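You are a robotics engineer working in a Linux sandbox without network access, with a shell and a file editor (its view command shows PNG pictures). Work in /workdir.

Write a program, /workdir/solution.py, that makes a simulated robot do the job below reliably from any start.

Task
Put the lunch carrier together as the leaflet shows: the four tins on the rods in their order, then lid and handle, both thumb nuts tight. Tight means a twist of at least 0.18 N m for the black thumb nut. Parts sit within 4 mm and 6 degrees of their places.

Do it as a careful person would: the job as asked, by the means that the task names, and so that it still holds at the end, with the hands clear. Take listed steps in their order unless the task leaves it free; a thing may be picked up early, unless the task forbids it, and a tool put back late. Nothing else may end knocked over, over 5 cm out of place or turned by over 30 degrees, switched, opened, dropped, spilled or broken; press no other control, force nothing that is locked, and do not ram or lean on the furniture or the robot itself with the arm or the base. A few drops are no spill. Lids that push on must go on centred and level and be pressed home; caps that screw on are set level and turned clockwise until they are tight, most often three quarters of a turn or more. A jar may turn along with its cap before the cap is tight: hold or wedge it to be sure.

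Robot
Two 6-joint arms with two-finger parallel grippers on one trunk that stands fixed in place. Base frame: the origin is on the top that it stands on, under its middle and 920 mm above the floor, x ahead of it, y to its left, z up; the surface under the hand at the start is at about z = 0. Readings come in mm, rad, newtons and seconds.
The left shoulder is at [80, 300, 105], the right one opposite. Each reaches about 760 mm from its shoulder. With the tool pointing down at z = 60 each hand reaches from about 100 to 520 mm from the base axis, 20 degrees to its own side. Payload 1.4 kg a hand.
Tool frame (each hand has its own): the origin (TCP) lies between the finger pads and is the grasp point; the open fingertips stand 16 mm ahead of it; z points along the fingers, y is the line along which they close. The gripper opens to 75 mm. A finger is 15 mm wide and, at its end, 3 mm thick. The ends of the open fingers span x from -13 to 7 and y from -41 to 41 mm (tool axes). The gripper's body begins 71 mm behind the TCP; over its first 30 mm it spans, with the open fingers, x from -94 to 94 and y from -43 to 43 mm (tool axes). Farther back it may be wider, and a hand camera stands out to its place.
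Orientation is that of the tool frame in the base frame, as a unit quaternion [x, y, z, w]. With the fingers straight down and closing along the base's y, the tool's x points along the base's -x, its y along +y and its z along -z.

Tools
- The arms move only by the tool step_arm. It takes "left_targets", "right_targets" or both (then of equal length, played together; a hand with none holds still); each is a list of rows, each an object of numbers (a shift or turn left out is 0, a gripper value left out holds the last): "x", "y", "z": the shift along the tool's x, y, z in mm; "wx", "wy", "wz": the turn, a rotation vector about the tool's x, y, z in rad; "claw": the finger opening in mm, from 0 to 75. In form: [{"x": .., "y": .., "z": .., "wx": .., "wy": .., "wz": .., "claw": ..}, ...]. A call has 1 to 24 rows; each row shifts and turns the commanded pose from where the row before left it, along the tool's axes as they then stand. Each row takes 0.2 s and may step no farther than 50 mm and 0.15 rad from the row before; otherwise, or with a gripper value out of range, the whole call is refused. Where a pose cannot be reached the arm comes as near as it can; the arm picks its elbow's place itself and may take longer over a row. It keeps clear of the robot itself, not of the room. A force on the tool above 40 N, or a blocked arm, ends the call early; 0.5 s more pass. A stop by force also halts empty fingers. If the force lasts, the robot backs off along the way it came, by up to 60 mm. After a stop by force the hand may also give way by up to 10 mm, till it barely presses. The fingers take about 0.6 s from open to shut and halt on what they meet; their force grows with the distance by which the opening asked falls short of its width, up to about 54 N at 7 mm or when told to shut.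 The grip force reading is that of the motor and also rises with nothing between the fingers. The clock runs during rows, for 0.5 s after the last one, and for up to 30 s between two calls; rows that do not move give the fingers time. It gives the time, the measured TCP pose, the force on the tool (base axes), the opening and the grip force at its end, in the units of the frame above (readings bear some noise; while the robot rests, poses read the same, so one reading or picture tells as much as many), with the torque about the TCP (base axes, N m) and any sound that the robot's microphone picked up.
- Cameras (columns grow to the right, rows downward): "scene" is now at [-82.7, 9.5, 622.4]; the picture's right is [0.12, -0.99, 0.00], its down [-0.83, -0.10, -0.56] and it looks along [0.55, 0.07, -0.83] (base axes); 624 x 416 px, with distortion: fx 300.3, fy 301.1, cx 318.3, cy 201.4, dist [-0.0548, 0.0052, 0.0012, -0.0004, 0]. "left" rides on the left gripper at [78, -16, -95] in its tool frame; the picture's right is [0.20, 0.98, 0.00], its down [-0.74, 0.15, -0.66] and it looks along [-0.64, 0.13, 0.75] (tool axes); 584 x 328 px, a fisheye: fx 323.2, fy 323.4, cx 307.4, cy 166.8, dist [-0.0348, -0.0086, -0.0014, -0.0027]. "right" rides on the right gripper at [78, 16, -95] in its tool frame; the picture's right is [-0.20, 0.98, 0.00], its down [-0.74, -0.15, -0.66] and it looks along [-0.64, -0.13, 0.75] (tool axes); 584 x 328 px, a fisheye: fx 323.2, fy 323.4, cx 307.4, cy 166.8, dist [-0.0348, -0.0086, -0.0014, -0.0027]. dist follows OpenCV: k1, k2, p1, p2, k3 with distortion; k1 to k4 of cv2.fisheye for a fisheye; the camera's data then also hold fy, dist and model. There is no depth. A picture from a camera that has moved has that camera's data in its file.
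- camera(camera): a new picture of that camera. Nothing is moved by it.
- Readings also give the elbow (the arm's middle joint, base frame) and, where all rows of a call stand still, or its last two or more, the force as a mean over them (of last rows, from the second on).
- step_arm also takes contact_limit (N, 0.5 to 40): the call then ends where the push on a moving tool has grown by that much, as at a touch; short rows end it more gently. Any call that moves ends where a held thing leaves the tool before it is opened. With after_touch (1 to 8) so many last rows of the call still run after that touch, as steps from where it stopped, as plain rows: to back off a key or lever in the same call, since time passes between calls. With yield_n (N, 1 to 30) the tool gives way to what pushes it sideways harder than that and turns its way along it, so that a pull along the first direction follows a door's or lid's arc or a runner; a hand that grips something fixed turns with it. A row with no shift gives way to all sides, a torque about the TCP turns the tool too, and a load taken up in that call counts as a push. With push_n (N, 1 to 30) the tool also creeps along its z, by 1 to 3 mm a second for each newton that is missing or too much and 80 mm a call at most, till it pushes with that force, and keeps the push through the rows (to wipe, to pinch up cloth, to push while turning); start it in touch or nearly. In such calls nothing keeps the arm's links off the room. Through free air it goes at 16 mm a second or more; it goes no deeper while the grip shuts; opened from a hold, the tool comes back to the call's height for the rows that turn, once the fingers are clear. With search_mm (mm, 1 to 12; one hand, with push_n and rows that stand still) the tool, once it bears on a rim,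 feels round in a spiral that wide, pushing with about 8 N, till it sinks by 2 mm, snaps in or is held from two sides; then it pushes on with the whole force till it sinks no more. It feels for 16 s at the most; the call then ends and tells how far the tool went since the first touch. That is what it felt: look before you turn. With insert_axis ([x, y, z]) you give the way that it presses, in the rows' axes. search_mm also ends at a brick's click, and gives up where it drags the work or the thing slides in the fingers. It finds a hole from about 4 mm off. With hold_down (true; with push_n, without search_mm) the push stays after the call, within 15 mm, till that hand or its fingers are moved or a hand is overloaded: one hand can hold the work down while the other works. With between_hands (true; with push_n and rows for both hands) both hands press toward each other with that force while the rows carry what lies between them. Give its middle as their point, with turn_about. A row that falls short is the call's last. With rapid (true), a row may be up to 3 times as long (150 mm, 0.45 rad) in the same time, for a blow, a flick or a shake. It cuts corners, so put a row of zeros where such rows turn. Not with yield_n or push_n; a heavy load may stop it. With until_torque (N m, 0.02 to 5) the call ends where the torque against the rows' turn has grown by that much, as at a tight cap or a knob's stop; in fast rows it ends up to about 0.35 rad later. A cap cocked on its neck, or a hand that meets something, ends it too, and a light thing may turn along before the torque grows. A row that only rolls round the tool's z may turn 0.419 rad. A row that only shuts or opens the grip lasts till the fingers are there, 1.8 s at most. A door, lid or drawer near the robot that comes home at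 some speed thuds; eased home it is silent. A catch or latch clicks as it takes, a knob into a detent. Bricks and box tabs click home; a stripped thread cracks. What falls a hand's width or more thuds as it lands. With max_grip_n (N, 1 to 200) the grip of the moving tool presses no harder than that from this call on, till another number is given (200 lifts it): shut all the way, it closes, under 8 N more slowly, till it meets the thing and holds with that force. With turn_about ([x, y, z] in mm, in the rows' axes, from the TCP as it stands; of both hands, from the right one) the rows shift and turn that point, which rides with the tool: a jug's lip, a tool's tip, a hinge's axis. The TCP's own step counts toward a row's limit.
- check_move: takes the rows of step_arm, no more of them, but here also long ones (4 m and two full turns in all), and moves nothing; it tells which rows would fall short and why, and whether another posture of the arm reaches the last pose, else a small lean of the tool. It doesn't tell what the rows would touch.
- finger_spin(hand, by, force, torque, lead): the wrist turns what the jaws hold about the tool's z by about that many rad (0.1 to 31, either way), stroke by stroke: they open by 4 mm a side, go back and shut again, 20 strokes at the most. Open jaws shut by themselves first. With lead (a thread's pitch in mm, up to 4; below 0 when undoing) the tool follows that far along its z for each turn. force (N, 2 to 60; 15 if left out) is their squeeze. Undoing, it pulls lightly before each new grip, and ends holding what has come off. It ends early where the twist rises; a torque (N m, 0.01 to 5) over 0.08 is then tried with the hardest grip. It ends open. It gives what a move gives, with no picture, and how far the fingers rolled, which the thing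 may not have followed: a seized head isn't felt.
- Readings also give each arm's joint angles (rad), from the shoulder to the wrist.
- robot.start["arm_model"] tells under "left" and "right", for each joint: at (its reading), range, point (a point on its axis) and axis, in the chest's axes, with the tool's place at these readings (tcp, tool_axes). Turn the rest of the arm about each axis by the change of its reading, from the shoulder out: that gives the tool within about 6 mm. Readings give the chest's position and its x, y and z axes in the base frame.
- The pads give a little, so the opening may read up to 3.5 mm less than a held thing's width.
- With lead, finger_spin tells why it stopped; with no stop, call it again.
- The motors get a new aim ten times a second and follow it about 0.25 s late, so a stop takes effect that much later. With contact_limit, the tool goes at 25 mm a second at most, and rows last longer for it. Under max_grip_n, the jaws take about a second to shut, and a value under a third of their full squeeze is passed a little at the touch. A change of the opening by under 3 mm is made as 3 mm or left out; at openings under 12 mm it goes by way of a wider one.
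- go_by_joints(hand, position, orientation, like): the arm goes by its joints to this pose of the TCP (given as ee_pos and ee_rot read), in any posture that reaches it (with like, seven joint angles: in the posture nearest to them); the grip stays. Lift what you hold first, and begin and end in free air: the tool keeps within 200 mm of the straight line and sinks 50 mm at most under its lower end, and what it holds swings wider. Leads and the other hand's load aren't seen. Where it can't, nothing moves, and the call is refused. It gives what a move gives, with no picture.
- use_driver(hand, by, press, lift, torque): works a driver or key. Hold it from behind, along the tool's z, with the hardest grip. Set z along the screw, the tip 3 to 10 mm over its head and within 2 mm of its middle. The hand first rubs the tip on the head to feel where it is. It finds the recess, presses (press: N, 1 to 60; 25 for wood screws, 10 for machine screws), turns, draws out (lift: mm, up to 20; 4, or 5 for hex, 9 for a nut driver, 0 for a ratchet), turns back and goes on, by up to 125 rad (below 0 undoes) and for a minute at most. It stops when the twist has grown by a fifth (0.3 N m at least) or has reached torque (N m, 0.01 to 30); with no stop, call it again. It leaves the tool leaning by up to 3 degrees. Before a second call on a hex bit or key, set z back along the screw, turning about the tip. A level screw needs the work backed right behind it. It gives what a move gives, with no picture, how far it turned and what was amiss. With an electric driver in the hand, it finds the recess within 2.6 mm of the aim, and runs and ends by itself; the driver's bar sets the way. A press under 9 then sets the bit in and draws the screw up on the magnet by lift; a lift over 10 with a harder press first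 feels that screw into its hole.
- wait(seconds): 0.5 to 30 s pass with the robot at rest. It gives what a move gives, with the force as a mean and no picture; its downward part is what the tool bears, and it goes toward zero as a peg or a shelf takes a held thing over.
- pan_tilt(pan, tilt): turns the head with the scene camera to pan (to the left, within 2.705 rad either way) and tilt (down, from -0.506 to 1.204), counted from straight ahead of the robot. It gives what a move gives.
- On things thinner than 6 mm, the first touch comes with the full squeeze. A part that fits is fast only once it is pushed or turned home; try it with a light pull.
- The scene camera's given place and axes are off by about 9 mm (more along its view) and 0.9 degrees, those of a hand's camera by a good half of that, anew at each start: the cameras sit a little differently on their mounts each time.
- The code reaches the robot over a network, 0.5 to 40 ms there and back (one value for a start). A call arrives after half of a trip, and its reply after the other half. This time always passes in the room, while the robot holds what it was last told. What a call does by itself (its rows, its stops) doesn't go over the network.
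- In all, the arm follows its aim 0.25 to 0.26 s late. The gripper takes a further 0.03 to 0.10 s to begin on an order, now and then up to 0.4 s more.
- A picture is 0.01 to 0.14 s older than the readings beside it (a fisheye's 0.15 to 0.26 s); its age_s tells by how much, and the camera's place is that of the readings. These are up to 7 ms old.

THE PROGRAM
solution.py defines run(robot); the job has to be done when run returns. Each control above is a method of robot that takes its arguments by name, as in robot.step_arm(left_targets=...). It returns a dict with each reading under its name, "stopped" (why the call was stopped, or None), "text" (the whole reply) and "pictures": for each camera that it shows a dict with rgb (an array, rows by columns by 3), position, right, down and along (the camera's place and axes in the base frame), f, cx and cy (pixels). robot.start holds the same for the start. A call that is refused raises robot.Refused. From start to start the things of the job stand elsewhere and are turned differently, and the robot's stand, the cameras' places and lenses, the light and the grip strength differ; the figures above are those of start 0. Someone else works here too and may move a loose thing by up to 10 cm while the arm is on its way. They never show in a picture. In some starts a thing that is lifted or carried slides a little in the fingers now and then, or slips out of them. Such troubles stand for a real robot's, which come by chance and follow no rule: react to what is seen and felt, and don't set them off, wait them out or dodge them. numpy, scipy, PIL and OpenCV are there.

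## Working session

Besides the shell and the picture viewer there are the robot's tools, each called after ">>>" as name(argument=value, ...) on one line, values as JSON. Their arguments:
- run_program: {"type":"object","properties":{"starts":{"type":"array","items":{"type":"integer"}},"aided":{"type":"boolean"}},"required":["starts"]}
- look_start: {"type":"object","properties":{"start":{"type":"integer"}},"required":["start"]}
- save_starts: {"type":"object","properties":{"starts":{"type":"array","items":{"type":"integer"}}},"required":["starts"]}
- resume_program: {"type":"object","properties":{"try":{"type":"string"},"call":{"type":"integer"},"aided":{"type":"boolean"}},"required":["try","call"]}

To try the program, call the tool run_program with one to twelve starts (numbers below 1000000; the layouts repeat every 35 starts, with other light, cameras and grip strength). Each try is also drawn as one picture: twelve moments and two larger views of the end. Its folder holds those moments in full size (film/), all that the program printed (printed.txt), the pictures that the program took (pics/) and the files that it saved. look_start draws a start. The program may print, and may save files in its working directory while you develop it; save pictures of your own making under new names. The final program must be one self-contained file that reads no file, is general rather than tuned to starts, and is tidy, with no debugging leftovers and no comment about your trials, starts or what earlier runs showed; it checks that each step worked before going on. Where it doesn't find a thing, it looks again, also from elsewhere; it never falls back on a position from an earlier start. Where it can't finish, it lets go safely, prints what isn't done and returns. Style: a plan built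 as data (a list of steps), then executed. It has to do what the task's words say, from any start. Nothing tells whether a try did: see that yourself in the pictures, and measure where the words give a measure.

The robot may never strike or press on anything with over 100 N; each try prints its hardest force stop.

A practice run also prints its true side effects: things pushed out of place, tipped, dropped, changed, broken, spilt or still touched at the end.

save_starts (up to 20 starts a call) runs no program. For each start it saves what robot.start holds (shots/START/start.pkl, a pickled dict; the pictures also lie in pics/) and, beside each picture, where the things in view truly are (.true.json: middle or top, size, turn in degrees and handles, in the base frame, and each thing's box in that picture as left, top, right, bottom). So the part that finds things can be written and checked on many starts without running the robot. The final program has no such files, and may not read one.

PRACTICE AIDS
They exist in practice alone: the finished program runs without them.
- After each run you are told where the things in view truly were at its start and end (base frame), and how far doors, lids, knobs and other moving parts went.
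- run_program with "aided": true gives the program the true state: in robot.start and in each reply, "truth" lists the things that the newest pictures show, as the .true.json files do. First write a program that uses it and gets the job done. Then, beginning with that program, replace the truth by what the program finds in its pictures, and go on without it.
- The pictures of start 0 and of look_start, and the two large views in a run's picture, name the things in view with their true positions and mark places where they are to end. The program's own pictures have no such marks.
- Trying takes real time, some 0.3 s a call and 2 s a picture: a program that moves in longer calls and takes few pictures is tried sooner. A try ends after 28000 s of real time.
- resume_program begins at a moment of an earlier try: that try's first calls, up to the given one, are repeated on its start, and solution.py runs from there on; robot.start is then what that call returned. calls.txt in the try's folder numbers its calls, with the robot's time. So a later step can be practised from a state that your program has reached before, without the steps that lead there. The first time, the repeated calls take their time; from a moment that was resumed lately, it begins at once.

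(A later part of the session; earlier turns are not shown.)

```bash
cd /workdir && cat src/82_look.py; cat dev/res691.py; ls; ls tries 2>/dev/null | tail -20
```

```text
# ---------------------------------------------------------------- looking around

# The right arm's joints, in degrees, for pictures of its half of the table from well above all that stands there.
SURVEY = np.array([
    [-21, -18, 95, 79, 42, 47], [-8, -6, 87, 55, -16, 108], [2, 3, 81, 68, 34, 107], [19, 5, 89, 22, 32, 106],
    [26, -18, 110, 25, 38, 106], [37, 7, 64, 79, 16, 41], [55, -11, 83, 77, 16, 49], [57, -9, 95, 79, -51, -108],
    [-29, -2, 84, 74, -25, -105], [-31, 7, 67, 73, 16, 49], [-31, 4, 80, 68, 41, 108], [-56, 15, 65, 68, 28, 103],
    [-60, -1, 86, 79, 48, 100], [-57, -10, 86, 71, 25, 43]]) * DEG
PARKED = np.array([-50, -25, 88, 72, 0, 0]) * DEG
PARTS = [("blue tin", TIN), ("white tin", TIN), ("red tin", TIN), ("green tin", TIN), ("lid", LID), ("frame", FRAME),
         ("handle", HANDLE), ("first nut", NUT), ("second nut", NUT)]
# The leaflet's order from the bottom up, and how high above the frame's foot each part comes to sit.
SEAT_HEIGHTS = {"blue tin": 6., "white tin": 53., "red tin": 100., "green tin": 147., "lid": 194.5, "handle": 208.5}


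def mirrored(hand, angles):
    return hand.true(angles * [hand.side, 1, 1, 1, hand.side, hand.side])


def park(cell, hand):
    if norm(hand.true(hand.wanted) - mirrored(hand, PARKED)) > 0.1:
        cell.travel(hand, mirrored(hand, PARKED))


def rise(cell):
    """Take both hands straight up out of whatever stands around them, leaning only as the wrists need."""
    for hand in cell.hands:
        x, y, z = hand.where()[:3, 3]
        outward = math.atan2(y - hand.base[1, 3], x - hand.base[0, 3])
        heights = np.linspace(z, 310, 20)[1:]
        tools = shift(x, y, heights) @ leaning(outward, np.interp(heights, [140, 180, 220, 310], [2, 9, 22, 42]) * DEG)
        stopped = cell.drive({hand: hand.solve(tools)}, LADEN)
        if stopped:
            raise Trouble("the %s hand could not rise: %s" % (hand.name, stopped))
        hand.claw = NARROW


def survey_shots(cell, scatter):
    """Pictures of the whole table; scatter (rad) makes the views differ from earlier ones."""
    shots = []
    for hand in cell.hands:
        if hand.held:
            continue
        hand.claw = NARROW
        for angles in SURVEY:
            tries = np.array([mirrored(hand, angles + cell.chance.normal(0, scatter + 0.005 * k, 6)) for k in range(30)])
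            fine = np.isfinite(cell.room(hand).cost(hand.tool(tries)[:, None], least=18))
            if fine.any():
                cell.travel(hand, tries[fine.argmax()])
                shots.append(cell.snap(hand))
        park(cell, hand)
    return shots


def find_parts(shots):
    """The parts and trays that the pictures show, and those that they don't."""
    plan, known, missing = GroundPlan(shots, WORK_AREA), [], []
    for name, shape in PARTS + [("tray", TRAY)] * 2:
        thing = Thing(name, shape, np.eye(4))
        found = identify(plan, thing, [0 if shape in (FRAME, TRAY) else TRAY_FLOOR], known)
        (known if found else missing).append(thing)
    return known, missing


def survey(cell):
    """Calibrate the arms, and find the parts and the trays."""
    rise(cell)
    for attempt in range(3):
        shots = survey_shots(cell, 0.05 * attempt)
        calibration = Calibration(cell.hands, shots)
        rims = tin_rims(shots)
        calibration.anchor({rim: standing_spread(8) for rim in rims}, rims)
        known, missing = find_parts(shots)
        if not missing:
            calibration.anchor({thing: standing_spread(2) for thing in known}, known)
            for thing in known:
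                thing.pose = levelled(thing.pose)
            cell.things = known
            cell.frame = cell.named("frame")
            return
    raise Trouble("not found: " + ", ".join(thing.name for thing in missing))


def stands_there(shots, thing, things):
    """Whether the pictures show the thing about where it is thought to be; if so its pose is put right."""
    before, rivals = thing.pose, []
    for pose, spread in ((levelled(before), standing_spread(3, 1)), (before, leaning_spread(3)))[:1 + can_lean(thing)]:
        thing.pose = pose
        views = best_shots(shots, thing, things, 8)
        if views:
            best_fit(views, {thing: spread}, things)
            rivals.append(copy.copy(thing))
    thing.pose = before
    return choose_pose(thing, rivals)


def whole_carrier(cell):
    """The frame and all that is on it as one thing, which is easier to see than any of its parts."""
    parts = [part.shape.moved(shift(*seat[:3, 3])) for part, seat in {cell.frame: shift(), **cell.seats}.items()]
    body, ends = np.vstack([part.body for part in parts]), np.vstack([part.ends for part in parts])
    return Thing("carrier", Shape(body, ends, [solid for part in parts for solid in part.solids]), cell.frame.pose)


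def look_again(cell):
    """Look over the whole table, and search for all that is not where it was."""
    for attempt in range(3):
        shots, carrier = survey_shots(cell, 0.05 * attempt), whole_carrier(cell)
        things = [carrier] + [thing for thing in cell.things if thing is not cell.frame and thing not in cell.seats]
        known = [thing for thing in things if stands_there(shots, thing, things)]
        plan = GroundPlan(shots, WORK_AREA)
        for thing in things:
            feet = [0] if thing is carrier or thing.shape is TRAY else [TRAY_FLOOR, 0] + can_lean(thing) * [10]
            if thing not in known and identify(plan, thing, feet, known, can_lean(thing)):
                known.append(thing)
        cell.stand_frame(carrier.pose[:3, 3], yaw_of(carrier.pose))
        lost = [thing.name for thing in things
                if thing not in known and thing.shape is not TRAY and not has_slid_down(cell, shots, thing)]
        if not lost:
            return
        print("Not seen:", ", ".join(lost))


def is_seated(cell, part):
    """Whether the part is in its place on the rods; if so it counts as one with the frame from now on."""
    for seat in shift(z=SEAT_HEIGHTS[part.name]) @ turn(Z, [0, math.pi]):
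        if norm(carry(part.pose - cell.frame.pose @ seat, part.shape.holes)).max() < 7:
            cell.seats[part] = seat
    return part in cell.seats


def has_slid_down(cell, shots, part):
    """Whether a part that has left the fingers over the rods has come to its seat by itself."""
    if part.name not in SEAT_HEIGHTS or list(SEAT_HEIGHTS).index(part.name) != len(cell.seats):
        return False
    before, part.pose = part.pose, cell.frame.pose @ shift(z=SEAT_HEIGHTS[part.name])
    if stands_there(shots, part, cell.things) and is_seated(cell, part):
        return True
    part.pose = before
    return False


def stations(cell, hand, targets, focus, count):
    """True angles from which the hand's camera sees much of the targets' ends around the focus, from several sides."""
    tries, draw, hand.claw = 9000, cell.chance.uniform, NARROW
    outward = math.atan2(*(focus - hand.base[:3, 3])[1::-1])
    tools = leaning(outward + draw(-1.3, 1.3, tries), draw(0.1, 1.3, tries)) @ turn(Z, draw(-2, 2, tries))
    rays = unit(np.c_[draw(-0.5, 0.5, tries), draw(-0.3, 0.1, tries), np.ones(tries)])
    rays = ((tools @ hand.camera_on_tool())[:, :3, :3] @ rays[..., None])[..., 0]
    for nearest, farthest in ((150, 270), (270, 350), (350, 450)):
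        tools[:, :3, 3] += focus - draw(nearest, farthest, (tries, 1)) * rays - (tools @ hand.camera_on_tool())[:, :3, 3]
        free = tools[(hand.room(hand.solve(tools)) > 4 * DEG) & (rays[:, 2] < 0.1)][:1200]
        free = free[np.isfinite(cell.room(hand).cost(free[:, None], least=24))][:100]
        if len(free) >= count:
            break
    else:
        raise Trouble("the %s hand finds no place to look from" % hand.name)
    shot, worth, cameras = copy.copy(hand.last_shot), np.zeros(len(free)), free @ hand.camera_on_tool()
    shot.postures = {each: (each.now, each.opening) for each in cell.hands}
    things = [thing for thing in cell.things if thing.shape is not TRAY and norm(thing.pose[:2, 3] - focus[:2]) < 100]
    for k, shot.pose in enumerate(cameras):
        for thing in targets:
            index, points = seen_edges(shot, thing, things)[:2]
            weight = (index >= len(thing.shape.body)) * np.exp(-(norm(points - focus) / 130) ** 4)
            weight *= 200 / norm(points - shot.pose[:3, 3])
            worth[k] += sum(math.sqrt(weight[side * thing.shape.edges[index, 0] > 0].sum()) for side in (1, -1))
    ways, chosen = unit(focus - cameras[:, :3, 3]), []
    for _ in range(count):
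        chosen.append(worth.argmax())
        worth *= 1 - 0.9 * np.maximum(dot(ways, ways[chosen[-1]]), 0) ** 4
    return list(hand.solve(free[chosen]))


def views_from(cell, hand, places):
    """A picture from each of the places, the nearest first; one that can't be reached gives way to the hand's own."""
    shots, left = [], list(range(len(places)))
    while left:
        left.sort(key=lambda k: -norm(places[k] - hand.true(hand.wanted)))
        k = left.pop()
        try:
            if norm(places[k] - hand.true(hand.wanted)) > 0.01:
                cell.travel(hand, places[k])
        except NoWay:
            places[k] = hand.true(hand.wanted)
        shots.append(cell.snap(hand))
    return shots
from nutexp import *
def body(R,cell):
    h=cell.hands[1]
    def show(tag,r):
        T=h.told(h.reading(r)); print(tag,'az %.1f'%(math.atan2(T[1,2],T[0,2])/DEG),{k[6:]:r[k] for k in r if k in('right_ee_pos','right_force','right_joint angles')},r.get('stopped'),r['time_s'])
        tru(R,tag,('nut',),'right')
    show('start',R.start); print('left',R.start['left_ee_pos'],R.start['left_joint angles'],R.start['text'])
    T=h.told(h.now); d=T[:3,:3].T@[0,0,-6.]
    show('down',R.step_arm(right_targets=[dict(x=d[0],y=d[1],z=d[2])]+[dict(x=0.)]*2))
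    c=(T@[0,0,9,1])[:3]
    def rows(a):
        s=step_between(np.eye(4),inverse(T)@shift(*c)@turn(Z,a*DEG)@shift(*-c)@T); return dict(zip(("wx","wy","wz","x","y","z"),s.tolist()))
    print(R.check_move(right_targets=[rows(-2.)]*15)['text'])
    for k in range(3): show('turn',R.step_arm(right_targets=[rows(-2.)]*5+[dict(x=0.)]*2))
    show('back',R.step_arm(right_targets=[rows(2.)]*5+[dict(x=0.)]*2))
bak
dev
pics
runs
shots
solution.py
src
start0
```

```bash
cd /workdir && cat src/88_skills.py src/95_plan.py
```

```text
# ---------------------------------------------------------------- taking and leaving things

def look_closely(cell, hand, thing, shots):
    """One more picture of a standing thing; its pose is then as this hand's newest picture has it."""
    shots.append(cell.snap(hand))
    camera, before = shots[-1].pose, thing.pose
    around = cell.things if thing in cell.things else [thing]
    found = best_fit(shots, {thing: np.r_[[0.3 * DEG] * 2, 0.06, 5, 5, 1.5]}, around)
    thing.pose = camera @ inverse(shots[-1].pose) @ thing.pose if found else before
    return found


def check_hold(hand):
    low, high = hand.width
    if not low < hand.opening < high:
        thing, hand.held = hand.held, None
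        thing.pose = standing(*thing.pose[:2, 3], TRAY_FLOOR, yaw_of(thing.pose))
        raise Trouble("the fingers don't hold the %s" % thing.name)


def approach(cell, hand, thing, grip, opening):
    """Bring the open fingers around the thing, looking at it on the way."""
    hand.claw, shots = opening, []
    cell.travel(hand, hand.solve(thing.pose @ grip @ shift(z=-STAND_OFF)))
    for back, within in ((STAND_OFF / 2, 2), (0, 1.2)):
        if not look_closely(cell, hand, thing, shots):
            raise Trouble("the %s is not where it was" % thing.name)
        goal = thing.pose @ grip @ shift(z=-back)
        blocked = cell.slide(hand, goal, GENTLE, contact_limit=20) or norm(hand.miss(goal)) > 7 or hand.pressed()
        if not blocked:
            hand.learn(0.7)
            cell.settle(hand, goal, within, rounds=4)
        if blocked or norm(hand.miss(goal)) > 4:
            raise Trouble("the hand met something on its way to the %s" % thing.name)


def take(cell, hand, thing, grip):
    park(cell, cell.other(hand))
    cell.last_grip = hand, thing.pose @ grip
    approach(cell, hand, thing, grip, GRIPS[thing.shape].opening)
    cell.set_claw([hand], 0, max_grip_n=FULL_GRIP)
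    hand.held, hand.grip, hand.width = thing, inverse(thing.pose) @ hand.where(), GRIPS[thing.shape].width
    check_hold(hand)
    hand.wanted = hand.now


def over_rods(cell, thing):
    """Whether the thing's holes are about in line with the rods."""
    holes = carry(inverse(cell.frame.pose) @ thing.pose, thing.shape.holes)
    return np.hypot(np.abs(holes[:, 0]) - ROD_X, holes[:, 1]).max() < 25


def lift(cell, hand):
    """Raise the held thing straight up, clear of the rods or of the table; returns whether it came along."""
    thing, start = hand.held, hand.meant()
    threaded = over_rods(cell, thing)
    height = max((CLEAR_ABOVE if threaded else LIFT + TRAY_FLOOR) - thing.pose[2, 3], 1)
    for up in np.linspace(0, height, 2 + int(height // 55))[1:]:
        cell.slide(hand, shift(z=up) @ start, GENTLE if threaded else 8)
        check_hold(hand)
        if hand.miss(hand.meant())[:, 2].min() < -16:
            return False
    hand.learn(0.7)
    return True


def ease(cell, hand):
    """Take the strain off the arm: aim for where it is."""
    hand.held, hand.wanted, hand.heading = None, hand.now, np.zeros(6)
    cell.slide(hand, hand.where(), GENTLE, still=0)


def let_go(cell, hand, check=True):
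    """Open the fingers, draw back along them, and see that the thing has stayed."""
    thing, shots = hand.held, []
    ease(cell, hand)
    cell.set_claw([hand], GRIPS[thing.shape].opening)
    thing.pose, start = levelled(thing.pose), hand.meant()
    for back in (STAND_OFF / 2, STAND_OFF):
        cell.slide(hand, start @ shift(z=-back), 8, still=2)
        hand.learn(0.7)
        stays = not check or look_closely(cell, hand, thing, shots)
    if not stays:
        raise Trouble("the %s is not where it was put" % thing.name)


def set_down(cell, hand, pose):
    """Lower the held thing from just above a pose till it stands, and leave it there."""
    thing = hand.held
    for depth in (2, 6, 10, 14):
        cell.slide(hand, shift(z=-depth) @ pose @ hand.grip, GENTLE)
        check_hold(hand)
        if hand.miss(hand.meant())[:, 2].mean() > 3.5 or hand.pressed():
            break
    if over_rods(cell, thing):
        cell.wiggle(hand)
        check_hold(hand)
    if abs(thing.pose[2, 3] - pose[2, 3]) > 9:
        raise Trouble("the %s doesn't come to stand" % thing.name)
    thing.pose = standing(*thing.pose[:2, 3], pose[2, 3], yaw_of(thing.pose))
    let_go(cell, hand)


def put_aside(cell, hand, place):
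    above = shift(z=LIFT) @ place @ hand.grip
    cell.travel(hand, hand.solve(above))
    check_hold(hand)
    cell.settle(hand, shift(z=10 - LIFT) @ above, 2, rounds=4)
    set_down(cell, hand, place)


def put_nearby(cell, hand):
    thing = hand.held
    places = free_places(cell, thing)
    costs = grip_cost(cell, hand, thing, places, hand.grip[None])[:, 0] + 2 * norm((places - thing.pose)[:, :2, 3])
    if not np.isfinite(costs).any():
        raise Trouble("no place to put the %s down" % thing.name)
    put_aside(cell, hand, places[costs.argmin()])


def fetch(cell, thing, goal_costs):
    """Get the thing into a hand, in a grip that suits its goal; returns that hand."""
    for detour in (400, 1000, 3000, 9000):
        hand, grip, place = next_move(cell, thing, goal_costs, detour)
        take(cell, hand, thing, grip)
        if not lift(cell, hand):
            raise Trouble("the %s doesn't come up" % thing.name)
        if place is None:
            return hand
        put_aside(cell, hand, place)
    raise Trouble("no grip on the %s that suits its place" % thing.name)


def stand_up(cell, handle):
    """Set the handle on its feet again after it has fallen over."""
    upright = free_places(cell, Thing(handle.name, HANDLE, handle.pose)) @ inverse(ON_ITS_SIDE)
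    costs = {hand: grip_cost(cell, hand, handle, upright, GRIPS[FALLEN_HANDLE].poses) for hand in cell.hands}
    hand = fetch(cell, handle, {hand: np.sort(own, 0)[5] for hand, own in costs.items()})
    handle.shape, handle.pose, hand.grip = HANDLE, handle.pose @ ON_ITS_SIDE, inverse(ON_ITS_SIDE) @ hand.grip
    put_nearby(cell, hand)


# ---------------------------------------------------------------- the frame

AZIMUTHS = np.arange(-180, 180, 5) * DEG
STRETCHED = 56 * DEG    # with the elbow straighter than this, the joints stick too much for fine work


def widest_window(fine):
    """The highest azimuth and the width of the longest stretch of AZIMUTHS that is fine."""
    edges = np.flatnonzero(np.diff(np.r_[0, fine, 0])).reshape(-1, 2)
    first, end = max(edges, key=lambda pair: pair[1] - pair[0], default=(0, 0))
    return AZIMUTHS[end - 1], (end - 1 - first) * 5 * DEG


def on_rod(stand, side, height, azimuth=0.):
    """The pose of a nut at this height on the left (-1) or right (1) rod, with the frame at this stand."""
    rod = -side * np.sign(stand[1, 0]) * ROD_X
    return shift(*carry(stand, [[rod, 0, height]])[0]) @ turn(Z, azimuth)


def turning_grip(azimuth, tilt):
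    return shift(z=15) @ leaning(azimuth, tilt) @ shift(z=-4)


def nut_room(cell, stand):
    """With the frame at this stand, a measure of how far the nuts can be turned in one go, at their start and later."""
    handle, widths = Thing("handle", HANDLE, stand @ shift(z=SEAT_HEIGHTS["handle"])), []

    def width(hand, side, grip, heights):
        tools = shift(z=heights) @ (on_rod(stand, side, ROD_TOP, AZIMUTHS) @ grip)[:, None]
        bent = np.nan_to_num(hand.solve(tools[:, 0])[:, 2]) > STRETCHED
        return widest_window(bent & np.isfinite(Room(hand, GRIPS[NUT].opening, [handle]).cost(tools, 3)))[1]

    for hand in cell.hands:
        starting = max(width(each, hand.side, knob_grips(13.5)[3], [-8, 18]) for each in cell.hands)
        later = max(width(hand, hand.side, turning_grip(0, tilt * DEG), [-8, -3]) for tilt in (55, 65, 75))
        widths += [2 * starting - 10 * DEG, later - 15 * DEG]
    return min(*widths, 65 * DEG)


def best_stand(cell):
    """The free pose near the frame's own that leaves the most room for the nuts, and that room."""
    x, y, yaw = combinations(np.arange(322, 367, 22), np.arange(-150, 151, 10) + cell.frame.pose[1, 3],
                             np.array([80, 90, 100]) * DEG)
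    stands = standing(x, y, 0, yaw)
    gaps = clearances(cell, cell.frame, stands) * ~over_tray(cell, stands)
    free = np.flatnonzero(gaps >= min(14, gaps.max() - 4))
    rooms = np.array([nut_room(cell, stands[k]) for k in free])
    best = np.argmax(rooms / DEG + 0.2 * gaps[free] - 0.03 * norm((stands[free] - cell.frame.pose)[:, :2, 3]))
    return stands[free[best]], rooms[best]


def dragged(pose, rod, target):
    """The frame's poses while one rod (x in its axes) is led straight to a target, and the other trails."""
    (lead, trail), poses = carry(pose, [[rod, 0, 0], [-rod, 0, 0]])[:, :2], []
    for lead in np.linspace(lead, target, 25):
        along = unit(lead - trail)
        trail = lead - 2 * ROD_X * along
        poses.append(standing(*(lead + trail) / 2, pose[2, 3], math.atan2(*(along * rod)[::-1])))
    return np.array(poses[::4])


def drags(cell, pose, rod, targets):
    """The ways to slide the frame from a pose by leading a rod to the targets: (cost, hand, grip, poses on the way)."""
    grips = GRIPS[FRAME].poses[GRIPS[FRAME].poses[:, 0, 3] * rod > 0]
    at_hand = [(hand, grips[np.isfinite(grip_cost(cell, hand, cell.frame, pose[None], grips, 1)[0])])
               for hand in cell.hands]
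    for way in (dragged(pose, rod, target) for target in targets):
        bumps = np.maximum(4 - clearances(cell, cell.frame, way[1:]).min(), 0)
        trailing = [Thing("rod", ROD, each @ shift(-rod)) for each in way[::2]]
        options = [(cost, hand, grip) for hand, own in at_hand
                   for cost, grip in zip(grip_cost(cell, hand, cell.frame, way, own, 1, trailing).max(0), own)]
        cost, hand, grip = min(options, key=lambda option: option[0], default=(np.inf, None, None))
        if np.isfinite(cost) and norm(way[-1] - way[0]).max() > 8:
            yield 15 + math.sqrt(cost) + 6 * bumps, hand, grip, way


def cost_to_go(cell, pose, rod, stand, moves):
    """What it costs to get the frame to the stand by so many drags, this rod first; what they leave counts too."""
    left = min(norm(carry(pose - end, eyelets(0))).sum() for end in (stand, stand @ turn(Z, math.pi)))
    onward = drags(cell, pose, rod, carry(stand, eyelets(0))[:, :2]) if moves and left > 30 else []
    return min([left] + [cost + cost_to_go(cell, way[-1], -rod, stand, moves - 1) for cost, _, _, way in onward])


def next_drag(cell, stand):
    """The best first drag, if any: a rod is led to the stand, or beyond it so that the other rod trails there."""
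    pose, moves = cell.frame.pose, [(np.inf, None)]
    spots = carry(stand, [[ROD_X, 0, 0], [0, 0, 0], [-ROD_X, 0, 0]])[:, :2]
    for rod in (ROD_X, -ROD_X):
        beyond = ROD_X * unit(spots - carry(pose, [[-rod, 0, 0]])[0, :2])
        for cost, *move in drags(cell, pose, rod, np.vstack([spots, spots + beyond, spots + 2 * beyond])):
            moves.append((cost + cost_to_go(cell, move[-1][-1], -rod, stand, 2), move))
    return min(moves, key=lambda move: move[0])[1]


def set_up_frame(cell):
    """Slide the frame by its rods, one at a time, till the hands will have room to turn both nuts."""
    frame = cell.frame
    if nut_room(cell, frame.pose) > 47 * DEG:
        return
    stand, best_room = best_stand(cell)
    for attempt in range(6):
        enough = min(best_room - 12 * DEG, 47 * DEG) - 2 * DEG * attempt
        if nut_room(cell, frame.pose) > enough or not (move := next_drag(cell, stand)):
            break
        hand, grip, way = move
        take(cell, hand, frame, grip)
        stopped = cell.drive({hand: hand.solve(way @ inverse(way[0]) @ hand.meant())}, 10, still=2)
        if stopped:
            raise Trouble("the frame doesn't slide: " + stopped)
        let_go(cell, hand, check=False)
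        look_again(cell)
    if nut_room(cell, frame.pose) < 12 * DEG:
        raise Trouble("the frame can't be stood so that both rods are in reach")


# ---------------------------------------------------------------- putting parts on the rods

def gauge(cell, hand, places):
    """Find the held part and the rods in the same pictures, by both hands."""
    part, frame = hand.held, cell.frame
    shots = views_from(cell, cell.other(hand), places) + [cell.snap(hand)]
    check_hold(hand)
    before = part.pose, frame.pose
    if not best_fit(shots, {part: np.r_[[3 * DEG] * 3, 4, 4, 4], frame: standing_spread(3, 1)}, cell.things):
        part.pose, frame.pose = before
        raise Trouble("the %s and the rods are not where they should be" % part.name)
    cell.follow_frame()
    hand.grip = inverse(part.pose) @ hand.where()


def slip_over_tips(cell, hand, seat, places):
    """One try at getting the holes over the rods' tips; if it fails the part is back above them."""
    part = hand.held
    depth = min(14., ROD_TOP - part.shape.holes[0, 2] - seat[2, 3] - 3)

    def at(gap):
        return cell.frame.pose @ shift(z=ROD_TOP + gap - part.shape.holes[0, 2] - seat[2, 3]) @ seat @ hand.grip

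    cell.settle(hand, at(7), 1.2)
    gauge(cell, hand, places)
    cell.settle(hand, at(4), 0.9, rounds=14)
    for gap in np.linspace(-3, -depth, 3):
        if cell.ease_down(hand, at(gap), 2) or np.abs(hand.miss(at(gap))).max() > 4:
            break
    else:
        gauge(cell, hand, places)
        if np.abs(hand.miss(at(gap))).max() < 3.5:
            return True
    cell.slide(hand, shift(z=12 - gap) @ hand.meant(), GENTLE)
    gauge(cell, hand, places)
    return False


def put_on_rods(cell, name):
    part, frame, height = cell.named(name), cell.frame, SEAT_HEIGHTS[name]
    if part.shape is FALLEN_HANDLE:
        stand_up(cell, part)
    if is_seated(cell, part):
        return
    seats, grips, rise = shift(z=height) @ turn(Z, [0, math.pi]), GRIPS[part.shape].poses, CLEAR_ABOVE - height
    costs = {hand: grip_cost(cell, hand, part, frame.pose @ seats, grips, rise).min(0) for hand in cell.hands}
    hand = fetch(cell, part, costs)
    seat = seats[grip_cost(cell, hand, part, frame.pose @ seats, hand.grip[None], rise).argmin()]
    above = frame.pose @ shift(z=rise) @ seat @ hand.grip
    cell.travel(hand, hand.solve(above))
    check_hold(hand)
    cell.settle(hand, above, 2.5, rounds=4)
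    places = stations(cell, cell.other(hand), [part, frame], frame.pose[:3, 3] + [0, 0, CLEAR_ABOVE], 3)
    gauge(cell, hand, places)
    if not any(slip_over_tips(cell, hand, seat, places) for _ in range(4)):
        raise Trouble("the %s doesn't go onto the rods" % name)
    park(cell, cell.other(hand))
    way = part.pose[2, 3] - height - 8
    for up in np.linspace(way, 0, 2 + int(abs(way) // 50))[1:] if way > 0 else []:
        goal = frame.pose @ shift(z=up + 8) @ seat @ hand.grip
        stopped = cell.ease_down(hand, goal, 5, GENTLE)
        check_hold(hand)
        if stopped or hand.miss(goal)[:, 2].max() > 7:
            raise Trouble("the %s sticks on the rods" % name)
    set_down(cell, hand, frame.pose @ seat)
    if not is_seated(cell, part):
        raise Trouble("the %s doesn't sit in its place" % name)


# ---------------------------------------------------------------- the job

def draw_back(cell, hand):
    """Take an empty hand out from whatever may stand around its fingers."""
    if hand.where()[2, 3] > 290:
        return
    ease(cell, hand)
    cell.set_claw([hand], max(hand.claw, hand.opening + 14))
    for back in (STAND_OFF, STAND_OFF / 2):
        goal = hand.meant() @ shift(z=-back)
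        if np.isfinite(cell.room(hand).cost(goal[None], least=0)):
            cell.slide(hand, goal, 8)
            return


def put_back(cell, hand):
    """Leave the held thing where it is if something holds it there, or else at a free place nearby."""
    thing, hand.wanted = hand.held, hand.now
    if thing.shape is NUT and over_rods(cell, thing) and stays_down(cell, hand, 9):
        note_nut_on_rod(cell, thing)
    if thing is cell.frame or thing in cell.seats or not lift(cell, hand):
        return let_go(cell, hand, check=False)
    put_nearby(cell, hand)


def clear_hands(cell):
    """Empty both hands and take them out of the way."""
    for hand in sorted(cell.hands, key=lambda hand: hand.held is not None):
        try:
            if hand.held:
                put_back(cell, hand)
        except Trouble as trouble:
            print("While putting back:", trouble)
            if hand.held:
                raise
        draw_back(cell, hand)
        park(cell, hand)


def regroup(cell):
    """After a step has failed: free the hands, and find out how things stand."""
    if cell.last_grip:
        cell.failed_grips.append(cell.last_grip)
    clear_hands(cell)
    if cell.frame:
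        look_again(cell)


PLAN = ([("find the parts", survey), ("stand the frame within reach of both hands", set_up_frame)]
        + [("put the %s on the rods" % name, put_on_rods, name) for name in SEAT_HEIGHTS]
        + [("start the left nut", start_nut, LEFT), ("start the right nut", start_nut, RIGHT)]
        + [("tighten both nuts", tighten_nuts), ("take the hands clear", clear_hands)])
TRIES = 6


def carry_out(cell, what, skill, *details):
    """Do one step of the plan, with a few tries; returns whether it worked."""
    for attempt in range(TRIES):
        try:
            if attempt:
                regroup(cell)
            cell.last_grip = None
            skill(cell, *details)
            print("Done:", what)
            return True
        except (Trouble, ValueError, cell.robot.Refused) as trouble:
            print("Could not %s: %s" % (what, trouble))
    return False


def run(robot):
    cell = Cell(robot)
    for number, step in enumerate(PLAN):
        if not carry_out(cell, *step):
            carry_out(cell, "let go and take the hands clear", clear_hands)
            print("Not done:", "; ".join(what for what, *_ in PLAN[number:]))
            return
```

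```bash
cd /workdir && ls runs | tail -8; ls runs/034 runs/036 runs/036/*; cat dev/nutexp.py; cat runs/036/*/printed.txt | cut -c1-600
```

```text
034_start691
034_start703
034_start734
034_start768
034_start779
034_start820
035_start691
036_start691
from wrap import *
import re
def start_no(): 
    m=re.findall(r'start(\d+)',os.getcwd()); return int(m[-1]) if m else 0
def hook(R):
    rg,st,gt,tw=lib.regrip,lib.stroke,lib.go_to_nuts,Turner.twist; rec={}
    def truth(): return ' '.join('(%.0f %.0f %.0f y%.0f t%.0f)'%(*t['centre'],t['yaw'],t['tilt']) for t in sorted(R.nuts.values(),key=lambda t:-t['centre'][1]))
    def twist(t):
        v=tw(t); rec.setdefault(t.hand.name[0],[]).append('%d:%d'%(round(t.turned(t.hand.where())/DEG),round(100*v))); return v
    def regrip(cell,T):
        rg(cell,T)
        print('  G [%d]'%R.n,' | '.join('%s left%.2f b%.1f off%s o%.1f'%(t.hand.name[0],t.turns_left(),t.beyond,(t.place-t.home)[:2,3].round(1),t.hand.opening) for t in T),'yaw %.1f'%(yaw_of(cell.frame.pose)/DEG%180),'TRUE',truth())
    def stroke(cell,T,hands,limit,*a):
        cell.T=T; rec.clear()
        if min(t.turns_left() for t in T)<0.3: R.ck('stroke')
        r=st(cell,T,hands,limit,*a); print('  S [%d] lim %.2f'%(R.n,limit),' | '.join(k+' '+' '.join(v) for k,v in sorted(rec.items())),'-> loose',[h.name[0] for h in r]); return r
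    def go(cell):
        T=gt(cell); print('turners',[(t.hand.name,round(t.tilt/DEG),round(t.first/DEG),round(t.width/DEG)) for t in T]); return T
    lib.regrip,lib.stroke,lib.go_to_nuts,Turner.twist=regrip,stroke,go,twist
def whole(R,cell,first=0):
    hook(R)
    for step in lib.PLAN[first:]:
        ok=carry_out(cell,*step); R.ck(step[0])
        if not ok: carry_out(cell,'let go',lib.clear_hands); print('NOT DONE'); return
    print('base',[np.median(h.twists[:10]).round(2) for h in cell.hands])ls: cannot access 'runs/034': No such file or directory
ls: cannot access 'runs/036': No such file or directory
ls: cannot access 'runs/036/*': No such file or directory
cat: 'runs/036/*/printed.txt': No such file or directory
```

```bash
cd /workdir && cat runs/036_start691/printed.txt | cut -c1-900; cat dev/wrap.py; sed -n 535,575p runs/034_start691/calls.txt | cut -c1-260; ls dev | tr '\n' ' '
```

```text
start az 56.4 {'ee_pos': [358.5, -9.0, 245.5], 'force': [-3.3, -2.5, -12.9], 'joint angles': [0.723, 0.031, 0.0, 1.496, 0.796, 1.379, -0.264]} None 1251.9
  T start [('b nut', [357.0, -9.0, 229.0], 85.0, 0), ('b nut', [326.0, 148.0, 228.0], 104.0, 0)]
left [239.2, -89.6, 288.5] [1.443, 0.215, 0.0, 1.243, 1.157, 2.672, 1.614] time_s: 1251.9
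left_ee_pos: [239.2, -89.6, 288.5]
left_ee_rot: [-0.206, 0.808, -0.201, 0.514]
left_force: [0.9, 2.5, -1.8]
left_mean force: [1.36, 2.62, -1.41]
left_torque: [-0.03, 0.05, -0.07]
left_opening: 20.4
left_gripper_force: 0.1
left_joint angles: [1.443, 0.215, 0.0, 1.243, 1.157, 2.672, 1.614]
left_elbow: [69.8, 224.1, 363.1]
right_ee_pos: [358.5, -9.0, 245.5]
right_ee_rot: [-0.466, 0.786, 0.177, 0.366]
right_force: [-3.3, -2.5, -12.9]
right_mean force: [-4.14, -2.58, -14.23]
right_torque: [0.27, 0.02, -0.11]
right_opening: 25.8
right_gripper_force: 54.2
right_joint angles: [0.723, 0.031, 0.0, 1.496, 0.796, 1.379, -0.264]
right_elbow: [81.0, -281.1, 368.9]
right joints allow a turn about the tool's z of: [2.443, -0.873]
chest position: [-0.1, -0.0, 105.1]
chest axes: [[1.0, 0.0, -0.0001], [0.0, 1.0, 0.0], [0.0001, 0.0, 1.0]]
head pan, tilt: [0.051, 0.895]
down az 56.7 {'ee_pos': [358.2, -8.9, 244.7], 'force': [2.9, 2.6, 4.9], 'joint angles': [0.721, 0.026, 0.0, 1.506, 0.787, 1.372, -0.267]} None 1253.0
  T down [('b nut', [357.0, -9.0, 229.0], 85.0, 0), ('b nut', [326.0, 148.0, 228.0], 104.0, 0)]
every row is in reach
turn az 48.1 {'ee_pos': [356.7, -8.1, 244.5], 'force': [-2.0, -4.1, -3.0], 'joint angles': [0.771, 0.007, 0.0, 1.534, 0.754, 1.52, -0.133]} None 1255.0
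  T turn [('b nut', [357.0, -9.0, 228.0], 76.0, 0), ('b nut', [326.0, 148.0, 228.0], 104.0, 0)]
turn az 40.0 {'ee_pos': [355.6, -7.7, 244.7], 'force': [-3.4, -7.7, -6.3], 'joint angles': [0.815, 0.01, 0.0, 1.527, 0.759, 1.658, -0.009]} None 1257.0
  T turn [('b nut', [357.0, -9.0, 228.0], 68.0, 0), ('b nut', [326.0, 148.0, 228.0], 104.0, 0)]
turn az 40.0 {'ee_pos': [355.6, -7.7, 244.7], 'force': [-2.2, -6.8, -6.5], 'joint angles': [0.815, 0.01, 0.0, 1.527, 0.761, 1.658, -0.009]} None 1259.0
  T turn [('b nut', [357.0, -9.0, 228.0], 68.0, 0), ('b nut', [326.0, 148.0, 228.0], 104.0, 0)]
back az 48.6 {'ee_pos': [357.9, -9.4, 245.0], 'force': [-3.0, -2.9, -7.5], 'joint angles': [0.763, 0.009, 0.0, 1.529, 0.759, 1.508, -0.147]} None 1261.0
  T back [('b nut', [357.0, -9.0, 228.0], 77.0, 0), ('b nut', [326.0, 148.0, 228.0], 104.0, 0)]
                                                                                                                                                                                                                                                                                                                                                                                                                                                                                                                                                                                                                                                                                                                                                                                                                                                                                                                                    
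import sys, os, pickle, time, traceback, copy, json
sys.path.insert(0,'/workdir/dev')
import lib
from lib import *
np.set_printoptions(precision=2,suppress=True,linewidth=200)
def ps(T): return '(%.1f %.1f %.1f yaw %.2f tilt %.2f)'%(*T[:3,3],yaw_of(T)/DEG,tilt_of(T)/DEG)
SHAPES={n:getattr(lib,n) for n in ('TIN','FRAME','LID','HANDLE','FALLEN_HANDLE','NUT','TRAY','UNSEEN')}
class Pk(pickle.Pickler):
    def persistent_id(s,o):
        for n,v in SHAPES.items():
            if o is v: return n
        if isinstance(o,Rec): return 'ROBOT'
class Un(pickle.Unpickler):
    def persistent_load(s,n): return SHAPES.get(n)
def off(t,F):
    p=carry(inverse(F.pose)@t.pose,t.shape.holes); return (p-np.sign(p[:,:1])*[80,0,0]-[0,0,222]).ravel()
def dump(o,f):
    with open(f,'wb') as h: Pk(h).dump(o)
def load(f):
    with open(f,'rb') as h: L=Un(h).load()
    if isinstance(L,dict) and 'log' in L:
        import glob
        F=sorted((p for p in glob.glob(os.path.dirname(f)+'/pics/*.png') if '/000_' not in p),key=lambda p:int(p.split('/')[-1].split('_')[0])); N=[e[0] for e in L['log'] if e[1]=='camera']
        L['pics']=dict(zip(N[::-1],F[::-1]))
    return L
def extra(r): return [l for l in r['text'].split('\n') if not l.startswith(('hardest press','left_','right_','chest','head','time','left joints','right joints'))]
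class Rec:
    def __init__(s,robot,n=0): s.r=robot; s.start=robot.start; s.Refused=robot.Refused; s.n=n; s.log=[]; s.cell=None; s.truth={}; s.nuts={}; s.last=robot.start; s.fits=[]; s.t0=time.time()
    def __getattr__(s,name):
        if name.startswith('__'): raise AttributeError(name)
        def f(**kw):
            r=getattr(s.r,name)(**kw); s.n+=1
            for t in r.get('truth') or []:
                s.truth[t['name']]=t
                if 'nut' in t['name'] and t['centre'][2]>200:
                    k=[k for k,o in s.nuts.items() if norm(np.subtract(o['centre'],t['centre']))<60]; s.nuts[k[0] if k else len(s.nuts)]=t
            if 'left_ee_pos' in r:
                s.last=r
                if [l for l in extra(r) if not l.startswith('stops so far')]: print('   [%d]'%s.n,extra(r))
            st={h.name:(h.aim.copy(),h.wanted.copy(),h.heading.copy(),h.lead(h.wanted),h.held and h.held.name) for h in s.cell.hands} if s.cell else None
            s.log.append((s.n,name,{k:(len(v) if k.endswith('targets') else v) for k,v in kw.items()},{k:v for k,v in r.items() if k not in('pictures','text')},st)); return r
        return f
    def ck(s,tag=''):
        for h in s.cell.hands:
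            if h.last_shot: h.last_shot.kept_gradients=None
        dump(s.cell,f'ck_{s.n}.pkl'); print('== checkpoint',s.n,tag,'t=%.0f real=%.0f cpu=%.0f mem=%d'%(s.last['time_s'],time.time()-s.t0,time.process_time(),__import__('resource').getrusage(0).ru_maxrss//1024))
def begin(robot,resume=None):
    R=Rec(robot)
    if resume: R.n=resume[1]; cell=load('/workdir/runs/%s/ck_%d.pkl'%resume); cell.robot=R
    else: cell=Cell(R)
    R.cell=cell; fit0=lib.best_fit
    def fit(shots,loose,things,*a,**kw):
        b=copy.copy(things); S=[copy.copy(x) for x in shots]; TT=[copy.copy(t) for t in things]; P=[t.pose for t in loose]
        for x in S: x.kept_gradients=x.rgb=None
        ok=fit0(shots,loose,things,*a,**kw)
        R.fits.append(dict(n=R.n,shots=S,things=TT,loose={TT[things.index(t)]:v for t,v in loose.items()},args=a,kw=kw,after=[t.pose for t in loose],cams=[x.pose for x in shots],support=[t.support for t in loose]))
        for t,p in zip(loose,P): d=step_between(p,t.pose); print('   fit#%d [%d] %s %s moved'%(len(R.fits)-1,R.n,t.name,ps(t.pose)),(d[:3]/DEG).round(1),d[3:].round(1),'sup %.2f %.2f %.2f'%(*t.support,t.seen),'' if ok else 'NO',off(t,cell.frame).round(1) if len(loose)>1 and t.shape is not FRAME else '')
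        return ok
    lib.best_fit=fit; sn=Cell.snap
    def snap(c,h): s=sn(c,h); s.number=R.n; return s
    Cell.snap=snap
    return R,cell
def finish(R): dump(dict(log=R.log,fits=R.fits),'log.pkl'); print(' '*2100)
def named(cell,n): return [t for t in cell.things if t.name==n][0]
def state(R,h,tag=''): print('  ',tag,'[%d]'%R.n,'miss',step_between(h.meant(),h.where())*[1/DEG,1/DEG,1/DEG,1,1,1],'F',R.last[h.name+'_force'],'T',R.last[h.name+'_torque'],'open',h.opening)
def main(robot,body,resume=None):
    R,cell=begin(robot,resume)
    try: body(R,cell)
    except Exception: traceback.print_exc(file=sys.stdout)
    finish(R)
def tru(R,tag='',what=('nut',),cam='scene'):
    r=R.camera(camera=cam)
    print('  T',tag,[(t['name'][-5:],t['centre'],t['yaw'],t['tilt']) for t in r.get('truth') or [] if any(w in t['name'] for w in what)])
535 1218.2 s step_arm
536 1220.7 s step_arm
537 1220.7 s camera
538 1220.8 s camera
539 1222.9 s step_arm
540 1222.9 s camera
541 1228.7 s step_arm
542 1230.6 s step_arm
543 1230.6 s camera
544 1234.5 s step_arm
545 1234.6 s camera
546 1234.6 s camera
547 1236.9 s step_arm
548 1237.9 s step_arm
549 1239.4 s step_arm
550 1244.8 s step_arm
551 1250.1 s step_arm
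552 1251.9 s step_arm
553 1256.0 s step_arm
554 1257.0 s step_arm
555 1258.3 s step_arm
556 1260.2 s step_arm
557 1262.4 s step_arm
558 1268.8 s step_arm
559 1269.7 s step_arm
560 1275.1 s step_arm
561 1276.2 s step_arm
562 1281.7 s step_arm
563 1282.4 s step_arm
564 1282.4 s camera
565 1284.6 s step_arm
566 1285.5 s step_arm
567 1285.6 s camera
568 1288.2 s step_arm
569 1289.1 s step_arm
570 1294.1 s step_arm
571 1294.1 s camera
572 1296.7 s step_arm
573 1297.6 s step_arm
574 1298.6 s step_arm
575 1299.5 s step_arm
__pycache__ base0.py base1.py base2.py base3.py build.py cal113.pkl cl.py crop.py cs.py dims.py dry.py dry2.py dry3.py dv.py e1.py ed.py fitmodel.py flaws_005_start3.pkl flaws_005_start42.pkl flaws_005_start5.pkl fm2.py fm3.py geo0.py harness.py jl.py kin.py kin0.py la.py lay.py leaf.png lib.py m1.png m2.png m3.png mem.sh models.py mont.py nr.py nr2.py nr3.py nutexp.py overview.py par.py pr.sh res401.py res691.py rf.py rf2.py rf3.py sfm.py sfm_005_start3_left.pkl sfm_005_start3_right.pkl sfm_005_start42_left.pkl sfm_005_start42_right.pkl sfm_005_start5_left.pkl sfm_005_start5_right.pkl shape0.py sheet.py sheet0.png sheet1.png sheet2.png sheet3.png st401.pkl steps.py survey_opt.py sv.py t1.py t10.py t11.py t2.py t20.py t21.py t22.py t23.py t24.py t25.py t26.py t27.py t28.py t29.py t3.py t30.py t31.py t32.py t33.py t34.py t35.py t36.py t37.py t38.py t4.py t40.py t41.py t42.py t43.py t44.py t45.py t46.py t47.py t48.py t5.py t50.py t51.py t52.py t53.py t54.py t55.py t56.py t57.py t58.py t6.py t60.py t61.py t62.py t63.py t64.py t65.py t66.py t67.py t68.py t69.py t7.py t70.py t71.py t72.py t73.py t74.py t75.py t76.py t77.py t78.py t8.py t9.py top.py truecams.pkl tw.py un.py v3.py vf.py world.py wrap.py 
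```

```bash
cd /workdir && cat dev/build.py; ls runs/036_start691; cat runs/036_start691/solution.py 2>/dev/null | head; cat runs/034_start691/printed.txt | cut -c1-200; for s in 703 734 768; do echo == $s; grep -v '^Done' runs/034_start$s/printed.txt | cut -c1-200; done
```

```text
import glob,sys
parts=sorted(glob.glob('/workdir/src/[0-9]*.py'))
s=''.join(open(p).read() for p in parts)
open('/workdir/dev/lib.py','w').write(s)
if len(sys.argv)>1:
    open('/workdir/solution.py','w').write(s+''.join('\n\n'+open(f).read() for f in sys.argv[1:] if f!='final'))
calls.txt
film
film.png
log.pkl
pics
printed.txt
solution.py
import sys; sys.path.insert(0,'/workdir/dev')
from res691 import *
def run(robot): main(robot,body)
Done: find the parts
Done: stand the frame within reach of both hands
Done: put the blue tin on the rods
Done: put the white tin on the rods
Done: put the red tin on the rods
Done: put the green tin on the rods
Done: put the lid on the rods
Done: put the handle on the rods
Could not start the left nut: the first nut is not where it was
Done: start the left nut
Done: start the right nut
Could not tighten both nuts: a hand has missed its nut
Could not tighten both nuts: a hand has missed its nut
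Could not tighten both nuts: a hand has missed its nut
Could not tighten both nuts: a hand has missed its nut
Could not tighten both nuts: a hand has missed its nut
Could not tighten both nuts: a hand has missed its nut
Done: let go and take the hands clear
Not done: tighten both nuts; take the hands clear
== 703
Could not put the green tin on the rods: the right arm stopped on its way: out of reach
Could not put the handle on the rods: the handle doesn't sit in its place
== 734
Could not tighten both nuts: the left arm stopped on its way: out of reach
== 768
Could not put the white tin on the rods: the white tin is not where it was
Could not put the white tin on the rods: the fingers don't hold the white tin
Could not put the green tin on the rods: the fingers don't hold the green tin
Could not put the handle on the rods: the left arm stopped on its way: out of reach
Could not tighten both nuts: a hand has missed its nut
```

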